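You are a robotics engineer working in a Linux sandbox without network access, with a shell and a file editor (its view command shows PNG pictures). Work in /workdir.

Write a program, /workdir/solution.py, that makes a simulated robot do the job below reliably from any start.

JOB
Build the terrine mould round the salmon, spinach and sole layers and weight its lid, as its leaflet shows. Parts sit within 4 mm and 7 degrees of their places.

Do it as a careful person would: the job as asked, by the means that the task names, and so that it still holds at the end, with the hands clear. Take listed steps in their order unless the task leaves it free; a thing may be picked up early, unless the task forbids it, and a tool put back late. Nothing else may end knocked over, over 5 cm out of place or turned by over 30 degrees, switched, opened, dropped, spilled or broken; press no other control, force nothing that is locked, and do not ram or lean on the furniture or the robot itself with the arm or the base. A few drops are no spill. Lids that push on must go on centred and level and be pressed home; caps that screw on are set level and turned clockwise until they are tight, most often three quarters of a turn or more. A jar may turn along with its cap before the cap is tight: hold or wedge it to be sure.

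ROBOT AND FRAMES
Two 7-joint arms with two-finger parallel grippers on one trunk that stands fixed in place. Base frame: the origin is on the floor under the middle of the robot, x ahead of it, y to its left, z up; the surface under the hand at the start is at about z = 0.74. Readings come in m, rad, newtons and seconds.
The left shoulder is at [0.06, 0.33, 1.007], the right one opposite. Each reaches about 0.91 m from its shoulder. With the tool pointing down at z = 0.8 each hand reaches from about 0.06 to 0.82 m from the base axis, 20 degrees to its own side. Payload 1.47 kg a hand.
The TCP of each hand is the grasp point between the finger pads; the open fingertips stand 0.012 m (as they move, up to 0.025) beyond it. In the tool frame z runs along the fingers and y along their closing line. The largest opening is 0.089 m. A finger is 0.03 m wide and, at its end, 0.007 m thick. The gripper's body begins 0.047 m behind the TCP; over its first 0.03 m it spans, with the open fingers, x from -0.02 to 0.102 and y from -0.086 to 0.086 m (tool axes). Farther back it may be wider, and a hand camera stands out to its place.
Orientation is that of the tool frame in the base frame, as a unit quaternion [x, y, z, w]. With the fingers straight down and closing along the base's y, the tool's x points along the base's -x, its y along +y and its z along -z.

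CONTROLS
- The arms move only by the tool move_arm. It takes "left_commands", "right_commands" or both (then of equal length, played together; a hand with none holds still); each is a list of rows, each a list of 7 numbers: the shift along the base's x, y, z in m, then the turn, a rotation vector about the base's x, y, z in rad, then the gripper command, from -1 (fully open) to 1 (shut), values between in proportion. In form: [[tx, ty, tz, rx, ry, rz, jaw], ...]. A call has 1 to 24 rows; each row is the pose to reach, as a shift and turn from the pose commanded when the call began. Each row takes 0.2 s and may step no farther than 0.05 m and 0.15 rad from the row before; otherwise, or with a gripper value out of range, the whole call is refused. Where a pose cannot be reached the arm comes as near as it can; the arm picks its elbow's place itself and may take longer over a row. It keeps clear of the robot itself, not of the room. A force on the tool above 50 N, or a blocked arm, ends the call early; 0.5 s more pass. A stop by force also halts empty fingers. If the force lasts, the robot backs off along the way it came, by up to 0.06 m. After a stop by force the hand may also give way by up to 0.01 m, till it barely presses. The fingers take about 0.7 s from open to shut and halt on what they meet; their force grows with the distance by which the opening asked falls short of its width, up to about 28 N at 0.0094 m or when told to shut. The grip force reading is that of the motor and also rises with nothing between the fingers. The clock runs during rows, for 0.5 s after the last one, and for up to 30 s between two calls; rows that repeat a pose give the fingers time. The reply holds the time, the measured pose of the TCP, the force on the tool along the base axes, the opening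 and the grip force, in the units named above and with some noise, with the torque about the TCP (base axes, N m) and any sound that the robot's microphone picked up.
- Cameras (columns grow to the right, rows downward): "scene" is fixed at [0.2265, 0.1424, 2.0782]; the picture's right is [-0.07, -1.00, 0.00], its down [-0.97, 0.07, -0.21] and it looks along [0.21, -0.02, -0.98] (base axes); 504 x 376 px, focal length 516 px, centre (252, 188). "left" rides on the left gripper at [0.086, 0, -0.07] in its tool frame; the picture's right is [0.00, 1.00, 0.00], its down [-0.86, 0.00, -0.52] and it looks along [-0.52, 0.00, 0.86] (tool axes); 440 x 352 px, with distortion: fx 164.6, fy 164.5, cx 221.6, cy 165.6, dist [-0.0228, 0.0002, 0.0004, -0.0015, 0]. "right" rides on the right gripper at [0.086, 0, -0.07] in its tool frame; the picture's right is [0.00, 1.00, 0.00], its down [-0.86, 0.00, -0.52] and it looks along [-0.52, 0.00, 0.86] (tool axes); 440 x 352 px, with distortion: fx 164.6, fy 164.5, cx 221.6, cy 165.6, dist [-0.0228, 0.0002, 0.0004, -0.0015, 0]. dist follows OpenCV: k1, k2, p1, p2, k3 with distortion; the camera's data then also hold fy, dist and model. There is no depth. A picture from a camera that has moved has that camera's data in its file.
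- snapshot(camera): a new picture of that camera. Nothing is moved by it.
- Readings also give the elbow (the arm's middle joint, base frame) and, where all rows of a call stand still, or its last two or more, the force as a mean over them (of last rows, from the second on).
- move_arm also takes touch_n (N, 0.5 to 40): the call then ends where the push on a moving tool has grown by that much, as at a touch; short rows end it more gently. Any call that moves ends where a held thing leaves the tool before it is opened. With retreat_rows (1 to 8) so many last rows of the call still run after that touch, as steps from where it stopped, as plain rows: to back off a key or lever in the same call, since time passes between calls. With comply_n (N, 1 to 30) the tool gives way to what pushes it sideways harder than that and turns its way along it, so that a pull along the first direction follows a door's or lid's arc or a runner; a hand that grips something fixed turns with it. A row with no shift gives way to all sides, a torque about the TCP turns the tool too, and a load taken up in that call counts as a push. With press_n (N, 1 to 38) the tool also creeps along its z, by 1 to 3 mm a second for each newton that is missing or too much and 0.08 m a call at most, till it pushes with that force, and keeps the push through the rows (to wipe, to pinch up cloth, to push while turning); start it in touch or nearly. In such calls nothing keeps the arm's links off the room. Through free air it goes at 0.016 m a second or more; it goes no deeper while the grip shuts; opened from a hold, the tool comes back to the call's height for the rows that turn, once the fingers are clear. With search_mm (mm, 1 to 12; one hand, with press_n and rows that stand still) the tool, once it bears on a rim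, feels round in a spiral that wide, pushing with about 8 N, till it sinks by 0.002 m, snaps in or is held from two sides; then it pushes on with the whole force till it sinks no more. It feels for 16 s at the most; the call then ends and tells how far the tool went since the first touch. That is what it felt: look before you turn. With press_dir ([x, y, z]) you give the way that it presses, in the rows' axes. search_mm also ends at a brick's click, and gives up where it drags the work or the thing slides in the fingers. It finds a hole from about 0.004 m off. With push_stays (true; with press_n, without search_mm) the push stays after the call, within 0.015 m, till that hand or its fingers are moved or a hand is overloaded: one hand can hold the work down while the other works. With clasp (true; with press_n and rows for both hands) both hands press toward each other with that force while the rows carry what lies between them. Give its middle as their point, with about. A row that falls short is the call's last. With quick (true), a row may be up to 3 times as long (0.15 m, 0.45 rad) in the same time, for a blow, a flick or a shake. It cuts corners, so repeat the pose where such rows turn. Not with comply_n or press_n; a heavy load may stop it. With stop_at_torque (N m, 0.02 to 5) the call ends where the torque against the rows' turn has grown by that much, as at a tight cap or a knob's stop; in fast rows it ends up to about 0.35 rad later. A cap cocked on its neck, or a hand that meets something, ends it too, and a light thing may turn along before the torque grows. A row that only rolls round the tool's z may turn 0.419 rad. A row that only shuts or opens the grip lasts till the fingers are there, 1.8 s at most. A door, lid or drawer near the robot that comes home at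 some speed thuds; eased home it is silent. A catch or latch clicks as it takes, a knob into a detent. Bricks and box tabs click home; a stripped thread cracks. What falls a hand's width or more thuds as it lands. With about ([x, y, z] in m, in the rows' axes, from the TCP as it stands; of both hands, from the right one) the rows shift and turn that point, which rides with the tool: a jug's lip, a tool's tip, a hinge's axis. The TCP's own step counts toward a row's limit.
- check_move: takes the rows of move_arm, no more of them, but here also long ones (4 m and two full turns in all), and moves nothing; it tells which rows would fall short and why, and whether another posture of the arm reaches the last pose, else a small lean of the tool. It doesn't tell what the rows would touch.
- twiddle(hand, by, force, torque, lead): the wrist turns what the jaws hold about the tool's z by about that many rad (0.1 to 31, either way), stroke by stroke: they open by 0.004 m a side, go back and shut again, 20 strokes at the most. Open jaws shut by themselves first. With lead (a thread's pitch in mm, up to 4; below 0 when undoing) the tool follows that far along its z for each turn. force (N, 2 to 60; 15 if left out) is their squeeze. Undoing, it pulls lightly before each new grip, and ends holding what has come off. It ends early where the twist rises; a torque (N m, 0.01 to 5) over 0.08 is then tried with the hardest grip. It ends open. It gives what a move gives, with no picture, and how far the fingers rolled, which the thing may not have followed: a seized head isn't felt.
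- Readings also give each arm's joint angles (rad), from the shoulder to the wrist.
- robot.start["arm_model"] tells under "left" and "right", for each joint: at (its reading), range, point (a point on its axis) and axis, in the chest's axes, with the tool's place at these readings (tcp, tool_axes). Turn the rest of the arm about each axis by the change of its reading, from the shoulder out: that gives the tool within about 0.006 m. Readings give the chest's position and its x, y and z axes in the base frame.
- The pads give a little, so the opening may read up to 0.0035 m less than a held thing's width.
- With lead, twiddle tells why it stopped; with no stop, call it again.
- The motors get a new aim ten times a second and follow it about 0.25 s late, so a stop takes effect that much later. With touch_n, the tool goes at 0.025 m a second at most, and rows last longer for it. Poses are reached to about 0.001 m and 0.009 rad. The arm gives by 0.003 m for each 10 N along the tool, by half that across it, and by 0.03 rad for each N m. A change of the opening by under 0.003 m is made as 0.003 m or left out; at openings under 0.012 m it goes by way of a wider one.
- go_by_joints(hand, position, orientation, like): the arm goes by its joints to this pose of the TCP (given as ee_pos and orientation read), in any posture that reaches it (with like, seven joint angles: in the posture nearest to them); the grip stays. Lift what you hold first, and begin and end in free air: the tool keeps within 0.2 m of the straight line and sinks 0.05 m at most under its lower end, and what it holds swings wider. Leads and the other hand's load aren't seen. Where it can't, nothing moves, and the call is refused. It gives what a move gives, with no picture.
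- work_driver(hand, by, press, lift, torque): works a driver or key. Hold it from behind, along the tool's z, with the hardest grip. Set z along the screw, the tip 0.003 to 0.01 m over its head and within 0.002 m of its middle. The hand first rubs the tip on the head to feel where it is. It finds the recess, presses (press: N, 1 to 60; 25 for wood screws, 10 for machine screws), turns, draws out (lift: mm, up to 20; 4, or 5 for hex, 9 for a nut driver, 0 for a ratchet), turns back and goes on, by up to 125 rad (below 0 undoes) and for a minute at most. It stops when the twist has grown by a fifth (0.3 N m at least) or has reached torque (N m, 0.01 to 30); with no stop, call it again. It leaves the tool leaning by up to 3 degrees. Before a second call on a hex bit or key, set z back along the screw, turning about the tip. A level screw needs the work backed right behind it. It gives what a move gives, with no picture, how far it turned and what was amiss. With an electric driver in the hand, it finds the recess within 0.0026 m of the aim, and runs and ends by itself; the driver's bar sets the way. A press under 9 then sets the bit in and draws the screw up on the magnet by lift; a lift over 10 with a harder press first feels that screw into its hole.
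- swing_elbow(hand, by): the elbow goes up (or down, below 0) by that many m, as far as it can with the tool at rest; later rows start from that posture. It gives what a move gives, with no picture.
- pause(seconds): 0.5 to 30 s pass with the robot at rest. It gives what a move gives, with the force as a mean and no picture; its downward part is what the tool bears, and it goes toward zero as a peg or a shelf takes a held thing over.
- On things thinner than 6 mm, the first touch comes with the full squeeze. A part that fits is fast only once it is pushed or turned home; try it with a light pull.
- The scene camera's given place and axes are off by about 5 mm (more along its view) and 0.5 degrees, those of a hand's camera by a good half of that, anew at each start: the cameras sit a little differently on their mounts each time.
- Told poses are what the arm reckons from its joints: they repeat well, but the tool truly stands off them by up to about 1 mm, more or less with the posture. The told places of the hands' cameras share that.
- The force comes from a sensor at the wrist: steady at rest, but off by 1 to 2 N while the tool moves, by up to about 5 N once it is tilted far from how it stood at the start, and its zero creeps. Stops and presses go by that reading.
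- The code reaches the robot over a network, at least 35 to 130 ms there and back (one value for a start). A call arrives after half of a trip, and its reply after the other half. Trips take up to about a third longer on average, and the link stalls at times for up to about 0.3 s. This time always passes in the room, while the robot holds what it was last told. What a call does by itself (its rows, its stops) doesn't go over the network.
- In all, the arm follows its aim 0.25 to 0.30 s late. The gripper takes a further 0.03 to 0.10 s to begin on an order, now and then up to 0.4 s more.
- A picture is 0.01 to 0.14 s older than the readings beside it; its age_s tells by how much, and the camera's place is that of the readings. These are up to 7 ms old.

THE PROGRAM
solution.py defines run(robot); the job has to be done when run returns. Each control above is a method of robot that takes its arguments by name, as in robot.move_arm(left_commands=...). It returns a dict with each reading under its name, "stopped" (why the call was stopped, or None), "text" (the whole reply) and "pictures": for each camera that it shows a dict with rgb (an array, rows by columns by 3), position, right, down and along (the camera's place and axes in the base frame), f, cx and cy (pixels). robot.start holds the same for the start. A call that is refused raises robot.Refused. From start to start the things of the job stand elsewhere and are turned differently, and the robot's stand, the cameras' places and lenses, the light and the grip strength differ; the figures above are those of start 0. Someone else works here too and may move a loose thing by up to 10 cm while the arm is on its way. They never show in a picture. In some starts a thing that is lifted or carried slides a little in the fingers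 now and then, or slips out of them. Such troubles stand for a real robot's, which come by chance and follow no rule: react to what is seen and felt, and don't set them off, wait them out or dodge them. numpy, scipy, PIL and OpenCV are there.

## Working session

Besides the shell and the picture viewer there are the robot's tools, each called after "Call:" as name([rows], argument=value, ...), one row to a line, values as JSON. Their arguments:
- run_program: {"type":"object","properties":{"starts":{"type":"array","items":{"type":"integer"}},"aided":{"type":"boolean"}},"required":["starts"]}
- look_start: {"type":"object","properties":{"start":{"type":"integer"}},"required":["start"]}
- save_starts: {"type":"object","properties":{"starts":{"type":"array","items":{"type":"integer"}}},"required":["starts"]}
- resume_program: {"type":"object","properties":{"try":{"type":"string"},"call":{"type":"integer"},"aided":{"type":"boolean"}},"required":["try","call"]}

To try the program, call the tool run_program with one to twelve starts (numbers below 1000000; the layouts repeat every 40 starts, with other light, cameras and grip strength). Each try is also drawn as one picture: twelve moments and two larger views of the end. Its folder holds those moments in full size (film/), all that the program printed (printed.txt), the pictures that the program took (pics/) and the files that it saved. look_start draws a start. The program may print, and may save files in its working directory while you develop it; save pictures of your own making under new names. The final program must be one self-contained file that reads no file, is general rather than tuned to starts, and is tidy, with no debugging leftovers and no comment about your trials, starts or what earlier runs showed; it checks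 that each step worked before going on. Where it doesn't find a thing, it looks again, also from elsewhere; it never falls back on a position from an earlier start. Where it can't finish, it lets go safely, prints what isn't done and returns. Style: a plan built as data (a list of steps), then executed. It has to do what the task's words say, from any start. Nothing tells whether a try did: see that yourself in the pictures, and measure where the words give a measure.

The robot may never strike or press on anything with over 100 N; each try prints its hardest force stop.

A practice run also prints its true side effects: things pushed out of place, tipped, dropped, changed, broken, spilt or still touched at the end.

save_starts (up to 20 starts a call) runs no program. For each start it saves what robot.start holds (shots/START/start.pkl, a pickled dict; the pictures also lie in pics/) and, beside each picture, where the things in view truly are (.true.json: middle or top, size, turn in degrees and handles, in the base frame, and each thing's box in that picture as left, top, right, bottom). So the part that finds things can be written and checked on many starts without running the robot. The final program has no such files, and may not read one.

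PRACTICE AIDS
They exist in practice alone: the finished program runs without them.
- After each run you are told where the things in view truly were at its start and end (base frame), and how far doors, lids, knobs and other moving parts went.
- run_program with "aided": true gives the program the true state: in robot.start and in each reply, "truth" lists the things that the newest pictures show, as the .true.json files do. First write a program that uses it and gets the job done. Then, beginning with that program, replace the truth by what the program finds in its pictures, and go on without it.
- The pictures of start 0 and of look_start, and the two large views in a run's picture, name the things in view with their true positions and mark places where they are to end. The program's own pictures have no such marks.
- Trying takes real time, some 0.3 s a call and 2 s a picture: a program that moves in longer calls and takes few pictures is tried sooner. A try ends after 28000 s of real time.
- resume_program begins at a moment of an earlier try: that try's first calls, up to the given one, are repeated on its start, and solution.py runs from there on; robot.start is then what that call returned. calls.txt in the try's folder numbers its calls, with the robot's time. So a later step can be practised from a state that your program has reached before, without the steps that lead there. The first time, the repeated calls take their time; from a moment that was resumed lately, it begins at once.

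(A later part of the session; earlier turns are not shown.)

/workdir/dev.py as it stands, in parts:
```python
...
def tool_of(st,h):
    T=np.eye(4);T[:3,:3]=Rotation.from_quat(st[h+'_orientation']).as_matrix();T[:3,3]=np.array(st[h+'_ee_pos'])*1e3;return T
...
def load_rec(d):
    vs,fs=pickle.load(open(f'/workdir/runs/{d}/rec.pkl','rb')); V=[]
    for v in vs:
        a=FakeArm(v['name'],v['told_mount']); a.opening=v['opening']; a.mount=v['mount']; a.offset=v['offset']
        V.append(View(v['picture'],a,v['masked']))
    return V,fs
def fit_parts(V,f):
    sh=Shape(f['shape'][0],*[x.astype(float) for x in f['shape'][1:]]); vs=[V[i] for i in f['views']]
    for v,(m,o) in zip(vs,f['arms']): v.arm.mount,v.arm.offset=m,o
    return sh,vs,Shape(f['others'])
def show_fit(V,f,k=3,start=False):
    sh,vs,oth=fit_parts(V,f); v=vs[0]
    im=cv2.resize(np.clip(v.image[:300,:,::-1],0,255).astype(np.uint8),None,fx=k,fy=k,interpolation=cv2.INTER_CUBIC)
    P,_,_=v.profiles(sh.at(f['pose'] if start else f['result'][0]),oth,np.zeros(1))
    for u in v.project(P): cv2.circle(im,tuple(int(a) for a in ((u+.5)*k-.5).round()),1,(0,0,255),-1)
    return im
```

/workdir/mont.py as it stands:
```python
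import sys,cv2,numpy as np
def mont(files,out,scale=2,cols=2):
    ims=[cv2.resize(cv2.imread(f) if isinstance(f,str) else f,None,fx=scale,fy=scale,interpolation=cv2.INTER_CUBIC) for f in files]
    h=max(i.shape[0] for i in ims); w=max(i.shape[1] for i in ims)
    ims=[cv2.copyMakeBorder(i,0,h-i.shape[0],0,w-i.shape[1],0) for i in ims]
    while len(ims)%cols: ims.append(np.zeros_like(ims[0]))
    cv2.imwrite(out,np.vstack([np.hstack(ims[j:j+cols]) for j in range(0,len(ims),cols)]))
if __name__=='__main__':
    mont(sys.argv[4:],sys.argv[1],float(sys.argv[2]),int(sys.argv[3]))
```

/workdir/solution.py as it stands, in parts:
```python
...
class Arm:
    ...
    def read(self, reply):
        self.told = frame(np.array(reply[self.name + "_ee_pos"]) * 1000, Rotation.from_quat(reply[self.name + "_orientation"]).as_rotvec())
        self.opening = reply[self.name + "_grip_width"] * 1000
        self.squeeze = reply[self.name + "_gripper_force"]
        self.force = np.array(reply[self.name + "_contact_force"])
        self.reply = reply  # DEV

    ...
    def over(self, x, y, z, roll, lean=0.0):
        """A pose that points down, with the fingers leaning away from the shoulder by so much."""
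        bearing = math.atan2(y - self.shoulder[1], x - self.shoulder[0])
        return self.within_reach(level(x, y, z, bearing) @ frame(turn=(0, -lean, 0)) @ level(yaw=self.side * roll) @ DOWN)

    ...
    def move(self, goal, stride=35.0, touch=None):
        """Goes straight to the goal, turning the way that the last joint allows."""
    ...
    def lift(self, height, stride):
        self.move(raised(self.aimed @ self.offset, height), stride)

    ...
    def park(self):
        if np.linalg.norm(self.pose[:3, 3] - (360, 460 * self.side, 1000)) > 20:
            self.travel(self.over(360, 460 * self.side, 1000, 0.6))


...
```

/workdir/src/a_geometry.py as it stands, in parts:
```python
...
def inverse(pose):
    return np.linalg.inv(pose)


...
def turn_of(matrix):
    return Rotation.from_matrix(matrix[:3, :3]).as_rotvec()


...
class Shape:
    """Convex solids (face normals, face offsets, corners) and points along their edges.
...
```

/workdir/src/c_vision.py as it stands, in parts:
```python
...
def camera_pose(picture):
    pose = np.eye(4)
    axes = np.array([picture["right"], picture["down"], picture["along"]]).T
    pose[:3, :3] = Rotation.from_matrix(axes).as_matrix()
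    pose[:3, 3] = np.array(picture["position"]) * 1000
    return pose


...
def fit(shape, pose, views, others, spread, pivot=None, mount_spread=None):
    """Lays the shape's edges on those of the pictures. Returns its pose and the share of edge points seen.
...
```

View /workdir/runs/010_start9/film.png

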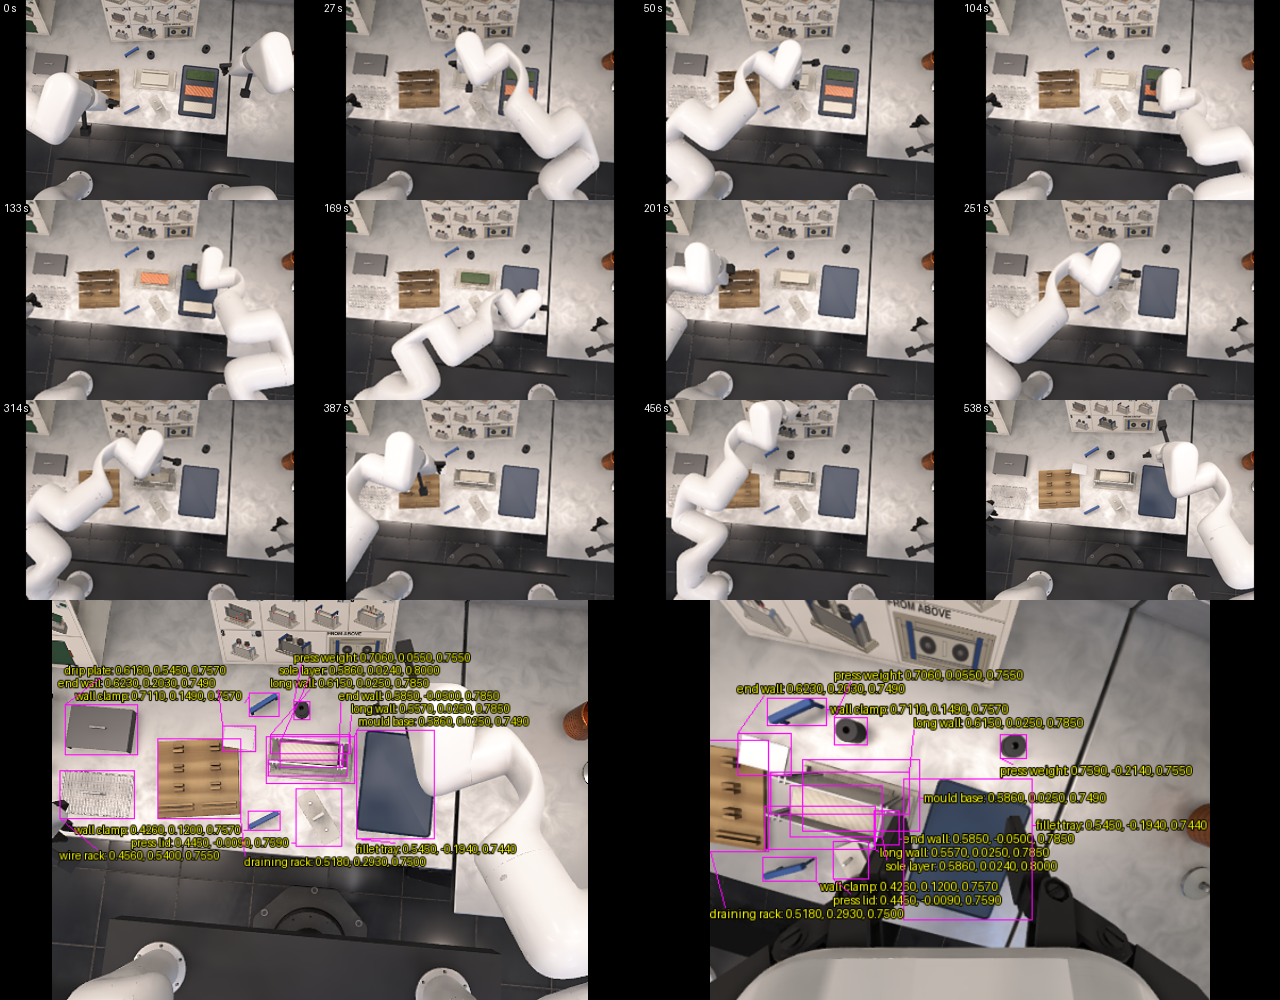

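```bash
cd /workdir && cat > t6.py <<'E'
from dev import *
V,F=load_rec('010_start0')
print(' '.join(f"{i}:{f['who'].replace('sight_','')[:4]}{f['views'][0]}" for i,f in enumerate(F) if 55<i<85))
i=[i for i,f in enumerate(F) if f['who']=='sight' and len(f['shape'][0])>4]
print(i)
a=show_fit(V,F[i[0]],4); b=show_fit(V,F[i[1]],4); c=show_fit(V,F[i[1]+3],4)
mont([x[0:1150,600:1180] for x in (a,b,c)],'v/a.png',.9,3)
E
python3 t6.py
```

```text
56:moul31 57:sigh31 58:sigh32 59:sigh33 60:load34 61:load34 62:load34 63:load35 64:load35 65:load35 66:moul35 67:load36 68:load36 69:load36 70:moul36 71:load37 72:load37 73:load37 74:moul37 75:load38 76:load38 77:load38 78:moul38 79:load39 80:load39 81:load39 82:moul39 83:load40 84:load40
[58, 59, 108, 109, 110]
```

View /workdir/v/a.png

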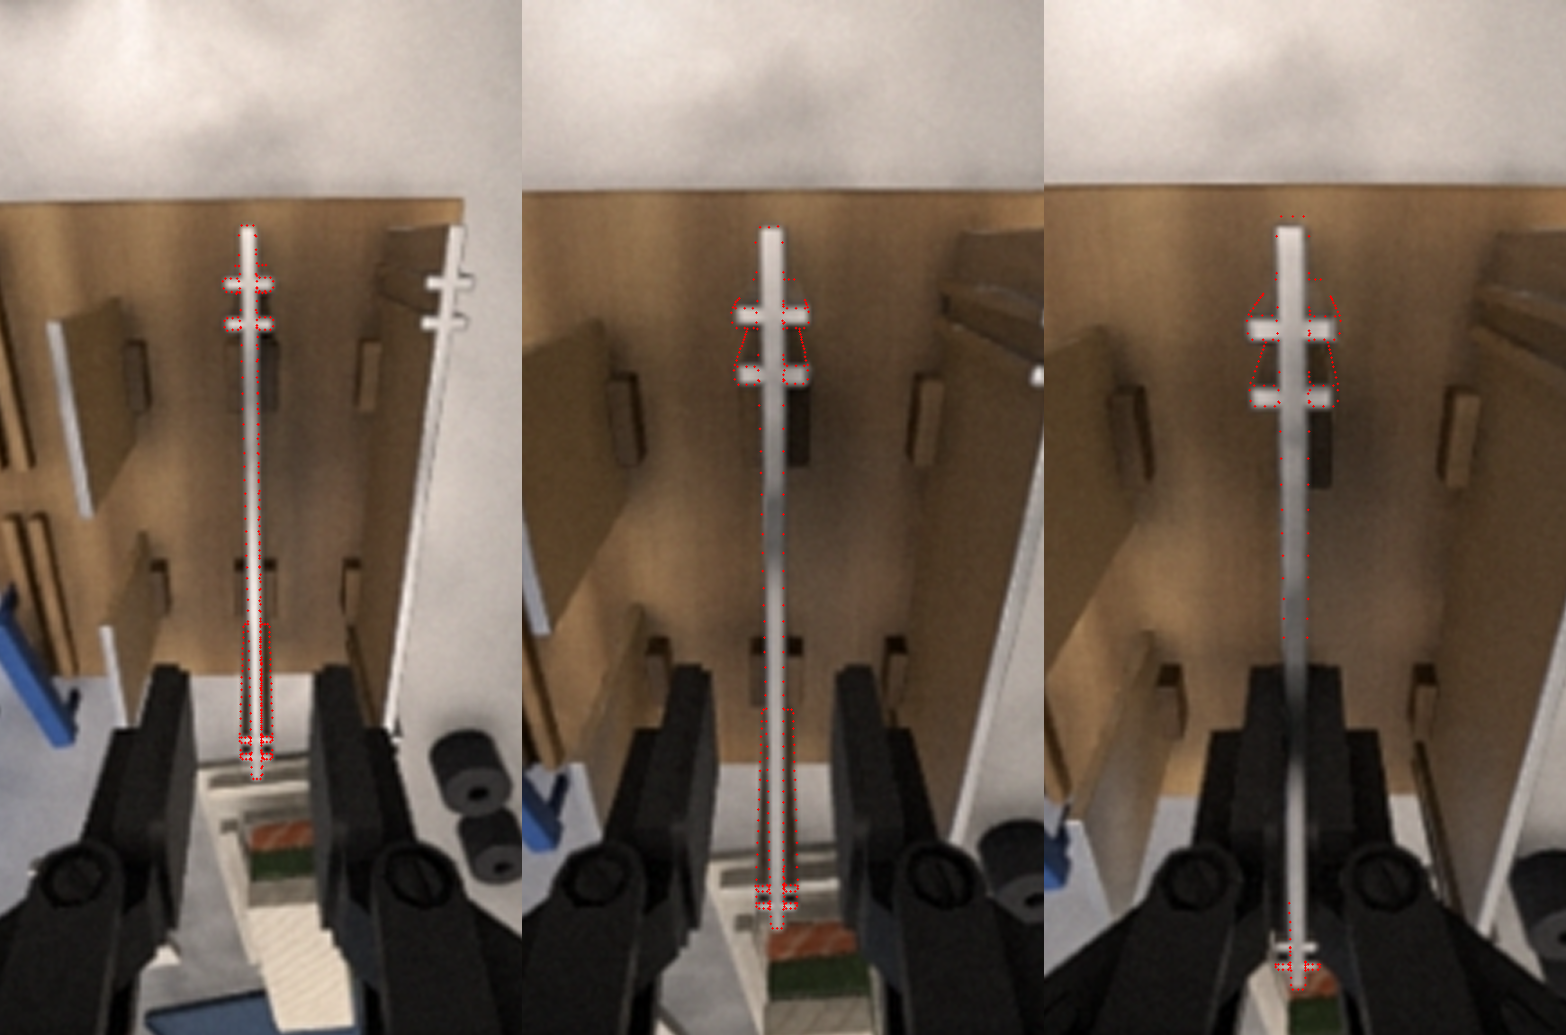

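```bash
cd /workdir && sed -n '/CHOOSE long wall/,$p' runs/010_start0/log.txt | cut -c1-200 | sed 's/  */ /g' | sed -n 5,17p; cat > t6.py <<'E'
from dev import *
V,F=load_rec('010_start0')
# wall + rack fitted separately in each view, in base frame
sh,vs,oth=fit_parts(V,F[59]); P=F[59]['result'][0]
for j in (32,33,34):
    v=V[j]
    out=f'{j} '
    for sp in ((2,2,.01,.001,.001,.01),(2,2,2,.001,.02,.01)):
        p,s=fit(sh,P,[v],Shape(),sp); d=inverse(P)@p
        out+=f'{d[:3,3]} {turn_of(d)*1e3} {s:.2f} | '
    print(out, (inverse(P)@v.camera)[:3,3], (inverse(P)@v.tool)[:3,3])
print((inverse(P)@F[61]['pose'])[:3,3],turn_of(inverse(P)@F[61]['pose']))
E
python3 t6.py
```

```text
 move l 1 [606.4 349.2 910.5] err [ 1.3 0.1 -0.5] [ 0 -3 -2] F [-0.4 0.3 0.3] w 24.1/0.1 t 201.9 
 look 32 fit# 58
sight long wall [607.7 349.5 748. ] [ 0.2 0.5 -0. ] [0.7 2.2 9.8] 0.88
 move l 4 [606.8 349.7 852.5] err [ 0.8 0.5 -0.3] [-1 -2 -3] F [0. 0.1 0.2] w 24.1/0.1 t 203.7 
 look 33 fit# 59
sight long wall [607.6 349.1 748.1] [-0.1 -0.4 0.1] [-1.3 0.2 1.3] 0.72
 move l 2 [606.8 349.4 848.6] err [1. 0.8 0.3] [ 1 -2 -4] F [-0.2 0.4 0.3] w 24.1/0.1 t 204.9 
 move l 4 [606.8 349.4 838.6] err [ 1.4 0.8 -0.5] [ 1 -2 -4] F [-0.3 0.2 0.1] w 24.1/0.1 t 206.3 
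 move l 2 [606.8 349.4 835.6] err [1.5 0.5 0.5] [ 0 -5 -4] F [-0.3 0.3 0.1] w 24.1/0.0 t 207.3 
 move l 2 [606.8 349.4 835.6] err [1.4 0.4 0.4] [ 1 -2 -4] F [-0.6 0.3 0.1] w 4.0/26.2 t 208.7 
 look 34 fit# 60
load long wall [0.9 0.2 1.5] [ 0.2 2.4 -0.7] 0.55 [ 1.9 0. -1. ] [ 0.2 -17.5 0.6] 0.63
 move l 3 [606.8 349.4 855.6] err [1.5 0.5 0.1] [ 1 -2 -4] F [-0.3 0.2 -1.6] w 4.0/26.5 t 210.2 
32 [-0.35 -0.04  0.  ] [-0.26  0.06 -1.43] 0.87 | [-0.53 -0.04 -0.13] [-0.26  2.89 -1.3 ] 0.89 |  [-88.38   2.21 232.48] [ -1.45   0.02 162.01]
33 [0.02 0.   0.  ] [ 0.01 -0.15  0.01] 0.73 | [ 1.1   0.01 -0.54] [  0.01 -13.06  -0.06] 0.78 |  [-89.39   1.43 174.87] [ -2.41  -0.09 104.47]
34 [0.09 0.79 0.  ] [ 0.02 -0.12 -3.5 ] 0.57 | [ 1.11  0.72 -0.44] [  0.02 -11.4   -3.39] 0.64 |  [-89.23   2.12 158.38] [-2.23  0.56 87.99]
[-1.43  0.89 -0.03] [ 0.  0. -0.]
```

```bash
cd /workdir && cat > t6.py <<'E'
from dev import *
import re
for run in('010_start0','010_start9'):
  V,F=load_rec(run)
  last={}
  for h in('left','right'): print(h,[v.arm.told_mount[:3,3] for v in V if v.arm.name==h][0])
  for l in open(f'runs/{run}/log.txt'):
    m=re.match(r'  move (.) \d+ \[(.*?)\] err \[(.*?)\]',l)
    if m: last[m[1]]=np.fromstring(m[2],sep=' ')+np.fromstring(m[3],sep=' ')
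    elif l.startswith('  joints'): last[l[9]]=None
    m=re.match(r'  look (\d+)',l)
    if m:
        v=V[int(m[1])]; t=last.get(v.arm.name[0])
        if t is not None and int(m[1])%5==0 and int(m[1])<60: print(m[1],v.arm.name,v.told[:3,:3].T@(v.told[:3,3]-t),v.told[:3,3]-t)
for i in range(6):
    st=pickle.load(open(f'shots/{i}/start.pkl','rb'))
    print(i,[(inverse(tool_of(st,h))@camera_pose(st['pictures'][h]))[:3,3] for h in('left','right')])
E
python3 t6.py
```

```text
left [ 85.9    1.05 -69.8 ]
right [ 86.    0.8 -70. ]
10 left [ 0.11 -0.17 -0.15] [-0.08 -0.18  0.15]
15 left [-0.64 -1.54  0.48] [ 1.43  0.85 -0.49]
20 right [ 0.97 -0.67  0.05] [-0.8   0.84 -0.21]
25 right [-0.31 -1.03  0.06] [ 1.05  0.25 -0.01]
30 left [ 1.45 -0.8  -0.23] [-0.7   1.5   0.22]
35 left [-0.37 -1.09  0.17] [ 1.11  0.3  -0.17]
40 left [-0.57 -2.05 -0.65] [2.08 0.44 0.65]
45 left [-0.3  -1.1   0.11] [ 1.12  0.23 -0.11]
50 left [-0.45 -0.84  0.45] [ 0.87  0.39 -0.46]
55 left [-0.62 -1.14  0.06] [ 1.17  0.55 -0.07]
left [ 87.06   0.17 -70.07]
right [ 86.7   0.1 -69.9]
10 left [ 0.6  -0.67  0.86] [-0.55 -0.71 -0.85]
15 right [-0.71  0.55 -0.21] [-0.53  0.73  0.21]
20 right [-0.6   0.36 -0.58] [-0.33  0.61  0.58]
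25 right [-0.56  0.33 -0.53] [-0.33  0.57  0.53]
30 left [-1.25  0.49  0.27] [-0.49  1.25 -0.26]
40 left [-0.95  0.53 -0.45] [-0.64  0.87  0.45]
45 left [-0.93 -0.91 -0.39] [-0.79 -1.03  0.39]
50 left [-1.23  0.59 -0.23] [-0.58  1.24  0.25]
55 left [-0.72  0.48 -0.44] [-0.46  0.73  0.44]
0 [array([ 85.9 ,   1.05, -69.8 ]), array([ 86. ,   0.8, -70. ])]
1 [array([ 85.66,   0.43, -70.27]), array([ 85.9,   0.6, -69.8])]
2 [array([ 87.2 ,   0.03, -70.  ]), array([ 87.1 ,   0.09, -69.8 ])]
3 [array([ 85.3,  -0.1, -69.9]), array([ 85.6,   0.1, -70. ])]
4 [array([ 85.4,  -0.8, -70. ]), array([ 85.46,  -0.43, -69.77])]
5 [array([ 85.4 ,   0.07, -69.7 ]), array([ 85.6 ,  -0.23, -69.8 ])]
```

```bash
cd /workdir && cat src/[a-d]_*.py > solution.py && cat >> solution.py <<'E'
LOG=lambda *a:None
import re,pickle
def run(robot):
    out=[]
    for name in('left','right'):
        arm=Arm(robot,name)
        def snap(tag):
            before=arm.told.copy()
            r=robot.snapshot(camera=name); arm.read(r)
            out.append((name,tag,arm.aimed.copy(),before,arm.told.copy(),camera_pose(r['pictures'][name]),r['chest position'],r[name+'_joint angles'],r['clock']))
        snap('start'); snap('again')
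        for x,y,roll in((450,250,.6),(450,250,2.2),(450,250,3.8),(600,150,3.8),(600,150,1.5)):
            arm.move(arm.over(x,y*arm.side,930,roll)); snap('move'); snap('again')
        for k in range(4):
            arm.lift(-3,1.5); snap('down')
        arm.park()
    pickle.dump(out,open('out.pkl','wb'))
    print(list(robot.snapshot(camera='left')['pictures']['left']))
E
```

```text
(no output)
```

Call:
run_program(starts=[2])

```text
start 2: the program crashed; ended at 0 s after 1 calls; force stops 0; side effects: none; picture: runs/011_start2/film.png
truly, at the start (base frame, m): mould base middle [0.693, -0.087, 0.749], turned -177.0 degrees; long wall middle [0.612, 0.12, 0.785], turned -109.0 degrees; end wall middle [0.582, 0.178, 0.785], turned -109.0 degrees; wall clamp middle [0.801, 0.161, 0.757], turned -155.0 degrees; long wall middle [0.657, 0.104, 0.785], turned -109.0 degrees; end wall middle [0.552, 0.093, 0.785], turned -109.0 degrees; wall clamp middle [0.496, 0.071, 0.761], turned -34.0 degrees; salmon layer middle [0.627, -0.349, 0.752], turned -90.0 degrees; spinach layer middle [0.705, -0.35, 0.752], turned -90.0 degrees; sole layer middle [0.549, -0.349, 0.752], turned -90.0 degrees; press lid middle [0.514, -0.123, 0.759], turned -76.0 degrees; press weight middle [0.816, -0.302, 0.755], turned -177.0 degrees; press weight middle [0.756, -0.21, 0.755], turned 66.0 degrees; draining rack middle [0.589, 0.128, 0.75], turned -109.0 degrees; fillet tray middle [0.627, -0.349, 0.744], turned -90.0 degrees; wire rack middle [0.556, 0.39, 0.755], turned -90.0 degrees
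truly, at the end (base frame, m): mould base middle [0.693, -0.087, 0.749], turned -177.0 degrees; long wall middle [0.612, 0.12, 0.785], turned -109.0 degrees; end wall middle [0.582, 0.178, 0.785], turned -109.0 degrees; wall clamp middle [0.801, 0.161, 0.757], turned -155.0 degrees; long wall middle [0.657, 0.104, 0.785], turned -109.0 degrees; end wall middle [0.552, 0.093, 0.785], turned -109.0 degrees; wall clamp middle [0.496, 0.071, 0.761], turned -34.0 degrees; salmon layer middle [0.627, -0.349, 0.752], turned -90.0 degrees; spinach layer middle [0.705, -0.35, 0.752], turned -90.0 degrees; sole layer middle [0.549, -0.349, 0.752], turned -90.0 degrees; press lid middle [0.514, -0.123, 0.759], turned -76.0 degrees; press weight middle [0.816, -0.302, 0.755], turned -177.0 degrees; press weight middle [0.756, -0.21, 0.755], turned 66.0 degrees; draining rack middle [0.589, 0.128, 0.75], turned -109.0 degrees; fillet tray middle [0.627, -0.349, 0.744], turned -90.0 degrees; wire rack middle [0.556, 0.39, 0.755], turned -90.0 degrees
Traceback (most recent call last):
  File "solution.py", line 578, in run
    snap('start'); snap('again')
    ~~~~^^^^^^^^^
  File "solution.py", line 576, in snap
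    r=robot.snapshot(camera=name); arm.read(r)
                                   ~~~~~~~~^^^
  File "solution.py", line 462, in read
    self.told = frame(np.array(reply[self.name + "_ee_pos"]) * 1000, Rotation.from_quat(reply[self.name + "_orientation"]).as_rotvec())
                               ~~~~~^^^^^^^^^^^^^^^^^^^^^^^
KeyError: 'left_ee_pos'
```

```bash
cd /workdir && python3 - <<'E'
s=open('solution.py').read()
s=s.replace("r=robot.snapshot(camera=name); arm.read(r)","r=robot.pause(seconds=.5); arm.read(r); p=robot.snapshot(camera=name)")
s=s.replace("camera_pose(r['pictures'][name])","camera_pose(p['pictures'][name])")
s=s.replace("    print(list(robot.snap","    print(list(arm.reply['pictures']),robot.snapshot(camera='left')['text'][:300]); arm.lift(5,5); print(list(arm.reply['pictures']))\n    print(list(robot.snap")
open('solution.py','w').write(s)
E
```

```text
(no output)
```

Call:
run_program(starts=[2])

```text
start 2: the program ran to its end; ended at 82 s after 89 calls; force stops 0; side effects: none; picture: runs/012_start2/film.png
truly, at the start (base frame, m): mould base middle [0.693, -0.087, 0.749], turned -177.0 degrees; long wall middle [0.612, 0.12, 0.785], turned -109.0 degrees; end wall middle [0.582, 0.178, 0.785], turned -109.0 degrees; wall clamp middle [0.801, 0.161, 0.757], turned -155.0 degrees; long wall middle [0.657, 0.104, 0.785], turned -109.0 degrees; end wall middle [0.552, 0.093, 0.785], turned -109.0 degrees; wall clamp middle [0.496, 0.071, 0.761], turned -34.0 degrees; salmon layer middle [0.627, -0.349, 0.752], turned -90.0 degrees; spinach layer middle [0.705, -0.35, 0.752], turned -90.0 degrees; sole layer middle [0.549, -0.349, 0.752], turned -90.0 degrees; press lid middle [0.514, -0.123, 0.759], turned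 -76.0 degrees; press weight middle [0.816, -0.302, 0.755], turned -177.0 degrees; press weight middle [0.756, -0.21, 0.755], turned 66.0 degrees; draining rack middle [0.589, 0.128, 0.75], turned -109.0 degrees; fillet tray middle [0.627, -0.349, 0.744], turned -90.0 degrees; wire rack middle [0.556, 0.39, 0.755], turned -90.0 degrees
truly, at the end (base frame, m): mould base middle [0.693, -0.087, 0.749], turned -177.0 degrees; long wall middle [0.612, 0.12, 0.785], turned -109.0 degrees; end wall middle [0.582, 0.178, 0.785], turned -109.0 degrees; wall clamp middle [0.801, 0.161, 0.757], turned -155.0 degrees; long wall middle [0.657, 0.104, 0.785], turned -109.0 degrees; end wall middle [0.552, 0.093, 0.785], turned -109.0 degrees; wall clamp middle [0.496, 0.071, 0.761], turned -34.0 degrees; salmon layer middle [0.627, -0.349, 0.752], turned -90.0 degrees; spinach layer middle [0.705, -0.35, 0.752], turned -90.0 degrees; sole layer middle [0.549, -0.349, 0.752], turned -90.0 degrees; press lid middle [0.514, -0.123, 0.759], turned -76.0 degrees; press weight middle [0.816, -0.302, 0.755], turned -177.0 degrees; press weight middle [0.756, -0.21, 0.755], turned 66.0 degrees; wood chip cup middle [0.524, 0.537, 0.75], turned -90.0 degrees; wire rack middle [0.556, 0.39, 0.755], turned -90.0 degrees; spirit burner middle [0.606, 0.537, 0.758], turned -90.0 degrees
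[] taken
[]
['position', 'right', 'down', 'along', 'f', 'cx', 'cy', 'fy', 'dist', 'model', 'age_s', 'rgb']
```

```bash
cd /workdir && cat > t6.py <<'E'
from dev import *
np.set_printoptions(precision=1,sign=' ',floatmode='fixed')
O=pickle.load(open('runs/012_start2/out.pkl','rb'))
M=np.eye(4); M[:3,:3]=np.array([[0,1,0],[-.8557,0,-.5175],[-.5175,0,.8557]]).T; M[:3,3]=[86,0,-70]
for name,tag,aim,bef,told,cam,chest,q,t in O[:22]:
    c=cam@inverse(M)
    print(name[0],tag[:2],'told-aim',told[:3,3]-aim[:3,3],'told-bef',told[:3,3]-bef[:3,3],'cam-aim',c[:3,3]-aim[:3,3],'cam-told',c[:3,3]-told[:3,3],turn_of(c@inverse(told))*1e3,'c-a',turn_of(c@inverse(aim))*1e3,np.array(chest)*1e3)
E
python3 t6.py; cat runs/012_start2/pics/003*.json | tr -d ' \n'
```

```text
l st told-aim [-0.1  0.1  0.0] told-bef [-0.1  0.1  0.0] cam-aim [-1.3  0.0 -0.1] cam-told [-1.2 -0.1 -0.1] [-1.6  0.9 -1.7] c-a [-1.6  0.9  0.3] [    0.1     0.0  1006.9]
l ag told-aim [-0.1  0.1  0.0] told-bef [ 0.0  0.0  0.0] cam-aim [-1.3  0.0 -0.1] cam-told [-1.2 -0.1 -0.1] [-1.6  0.9 -1.7] c-a [-1.6  0.9  0.3] [    0.1     0.0  1006.9]
l mo told-aim [-0.1  0.0  0.0] told-bef [ 0.2 -0.2  0.4] cam-aim [-1.1 -0.3 -0.1] cam-told [-1.0 -0.3 -0.1] [-0.8  1.5 -2.3] c-a [ 1.2  1.9 -3.2] [    0.1     0.0  1006.9]
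l ag told-aim [-0.1  0.0  0.0] told-bef [ 0.0  0.0  0.0] cam-aim [-1.1 -0.3 -0.1] cam-told [-1.0 -0.3 -0.1] [-0.8  1.6 -2.3] c-a [ 1.2  2.0 -3.2] [    0.1     0.0  1006.9]
l mo told-aim [ 0.1 -0.2 -0.1] told-bef [-0.1  0.0 -0.2] cam-aim [-0.5 -0.4 -0.4] cam-told [-0.6 -0.2 -0.3] [ 0.1  0.9 -1.5] c-a [ 3.5 -1.3 -5.3] [    0.1     0.0  1006.9]
l ag told-aim [ 0.1 -0.2 -0.1] told-bef [ 0.0  0.0  0.0] cam-aim [-0.5 -0.4 -0.4] cam-told [-0.6 -0.2 -0.3] [ 0.1  0.9 -1.5] c-a [ 3.5 -1.2 -5.3] [    0.1     0.0  1006.9]
l mo told-aim [ 0.0  0.0  0.0] told-bef [ 0.1  0.0  0.0] cam-aim [-0.7  0.3 -0.1] cam-told [-0.7  0.3 -0.1] [-0.5 -0.4 -1.7] c-a [ 1.9 -1.9 -1.7] [    0.1     0.0  1006.9]
l ag told-aim [ 0.0  0.0  0.0] told-bef [ 0.0  0.0  0.0] cam-aim [-0.7  0.3 -0.1] cam-told [-0.7  0.3 -0.1] [-0.5 -0.4 -1.6] c-a [ 1.9 -1.9 -1.7] [    0.1     0.0  1006.9]
l mo told-aim [ 0.0 -0.1  0.0] told-bef [-0.1  0.4  0.3] cam-aim [-0.5  0.4 -0.0] cam-told [-0.5  0.5 -0.0] [-1.0  0.4 -1.7] c-a [ 0.0 -5.5 -0.8] [    0.1     0.0  1006.9]
l ag told-aim [ 0.0 -0.1  0.0] told-bef [ 0.0  0.0  0.0] cam-aim [-0.5  0.4 -0.0] cam-told [-0.5  0.5 -0.0] [-1.0  0.5 -1.7] c-a [ 0.0 -5.4 -0.8] [    0.1     0.0  1006.9]
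l mo told-aim [-0.5 -0.2  0.1] told-bef [ 0.0 -0.1  0.2] cam-aim [-1.3 -0.3 -0.0] cam-told [-0.8 -0.1 -0.1] [-1.5 -0.1 -0.3] c-a [-1.5 -0.1  2.5] [    0.1     0.0  1006.9]
l ag told-aim [-0.5 -0.2  0.1] told-bef [ 0.0  0.0  0.0] cam-aim [-1.3 -0.3 -0.1] cam-told [-0.8 -0.1 -0.2] [-1.4 -0.1 -0.3] c-a [-1.4 -0.1  2.5] [    0.1     0.0  1006.9]
l do told-aim [-0.3 -0.1  0.3] told-bef [ 0.0  0.0  0.3] cam-aim [-1.1 -0.4  0.1] cam-told [-0.8 -0.3 -0.2] [-1.6 -0.3 -0.2] c-a [-1.6 -0.3  2.6] [    0.1     0.0  1006.9]
l do told-aim [-0.2  0.0 -0.1] told-bef [ 0.1 -0.1  0.1] cam-aim [-0.9 -0.4 -0.2] cam-told [-0.7 -0.4 -0.1] [-1.4 -0.1 -0.3] c-a [-1.4 -0.1  2.5] [    0.1     0.0  1006.9]
l do told-aim [-0.1  0.0  0.2] told-bef [ 0.1  0.0  0.3] cam-aim [-1.0 -0.2  0.1] cam-told [-0.9 -0.2 -0.1] [-1.3 -0.2 -0.4] c-a [-1.3 -0.2  2.4] [    0.1     0.0  1006.9]
l do told-aim [-0.2  0.0 -0.1] told-bef [-0.1 -0.1  0.0] cam-aim [-0.8 -0.5 -0.2] cam-told [-0.6 -0.5 -0.1] [-1.5 -0.1 -0.4] c-a [-1.5 -0.1  2.4] [    0.1     0.0  1006.9]
r st told-aim [ 0.0  0.0 -0.1] told-bef [ 0.0  0.0 -0.1] cam-aim [-1.1 -0.1 -0.3] cam-told [-1.1 -0.1 -0.2] [-0.9  0.4 -1.4] c-a [-0.9  0.4 -1.4] [    0.1     0.0  1006.9]
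r ag told-aim [ 0.0  0.0  0.0] told-bef [ 0.0  0.0  0.1] cam-aim [-1.1 -0.1 -0.2] cam-told [-1.1 -0.1 -0.2] [-0.9  0.4 -1.4] c-a [-0.9  0.4 -1.4] [    0.1     0.0  1006.9]
r mo told-aim [-0.3 -0.3  0.5] told-bef [ 0.0  0.1 -0.1] cam-aim [-1.3 -0.3  0.2] cam-told [-1.0  0.0 -0.3] [-1.8  0.6 -3.5] c-a [-4.1 -0.9 -2.6] [    0.1     0.0  1006.9]
r ag told-aim [-0.3 -0.4  0.5] told-bef [ 0.0 -0.1  0.0] cam-aim [-1.3 -0.3  0.2] cam-told [-1.0  0.1 -0.3] [ 0.1  0.3 -1.6] c-a [-4.3 -0.9 -2.7] [    0.1     0.0  1006.9]
r mo told-aim [-0.3 -0.1 -0.4] told-bef [-0.1  0.1  0.1] cam-aim [-0.9 -0.0  0.0] cam-told [-0.6  0.1  0.4] [-0.5 -1.9 -0.4] c-a [-2.1  4.2  0.6] [    0.1     0.0  1006.9]
r ag told-aim [-0.3 -0.2 -0.4] told-bef [ 0.0 -0.1  0.0] cam-aim [-0.9 -0.1 -0.1] cam-told [-0.6  0.1  0.3] [-0.6 -1.8 -0.3] c-a [-2.2  4.3  0.6] [    0.1     0.0  1006.9]cat: 'runs/012_start2/pics/003*.json': No such file or directory
```

```bash
cd /workdir && cat > t6.py <<'E'
from dev import *
np.set_printoptions(precision=3)
for h in('left','right'):
    Ms=[inverse(tool_of(st,h))@camera_pose(st['pictures'][h]) for st in (pickle.load(open(f'shots/{i}/start.pkl','rb')) for i in range(40))]
    P=np.array([m[:3,3] for m in Ms]); R=Rotation.from_matrix([m[:3,:3] for m in Ms]); m=R.mean()
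    print(h,P.mean(0),P.std(0),(R*m.inv()).as_rotvec().std(0)*1e3); print(m.as_matrix().T.round(4).tolist(), np.arctan2(-m.as_matrix()[0,2],m.as_matrix()[2,2]))
O=pickle.load(open('runs/012_start2/out.pkl','rb'))
for h in('left','right'):
    A=[];b=[]
    for name,tag,aim,bef,told,cam,*_ in O:
        if name==h and tag in('start','move'): A.append(np.hstack([told[:2,:2],np.eye(2)])); b.append((cam[:3,3]-told[:3,3]+70*told[:3,2])[:2])
    print(np.linalg.lstsq(np.vstack(A),np.concatenate(b),rcond=None)[0])
print({k:v for k,v in pickle.load(open(f'shots/3/start.pkl','rb'))['pictures']['left'].items() if k!='rgb'})
E
python3 t6.py
```

```text
left [ 86.212   0.058 -69.99 ] [0.62  0.586 0.141] [1.01  0.818 1.126]
[[0.0002, 1.0, 0.0004], [-0.8559, 0.0004, -0.5172], [-0.5172, -0.0002, 0.8559]] 0.543519544541368
right [ 86.243   0.037 -69.899] [0.509 0.489 0.126] [0.874 0.898 1.159]
[[0.0001, 1.0, 0.0003], [-0.8559, 0.0003, -0.5172], [-0.5172, -0.0002, 0.8559]] 0.5435582329718307
[86.271 -0.019 -0.79   0.159]
[86.205  0.067 -0.739  0.152]
{'position': array([0.394, 0.399, 1.136]), 'right': array([-0.002,  1.   ,  0.001]), 'down': array([0.856, 0.001, 0.517]), 'along': array([ 0.517,  0.001, -0.856]), 'f': 164.6, 'cx': 221.6, 'cy': 165.6, 'fy': 164.5, 'dist': array([-0.023,  0.   ,  0.   , -0.002,  0.   ]), 'model': 'radial', 'age_s': 0.038}
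```

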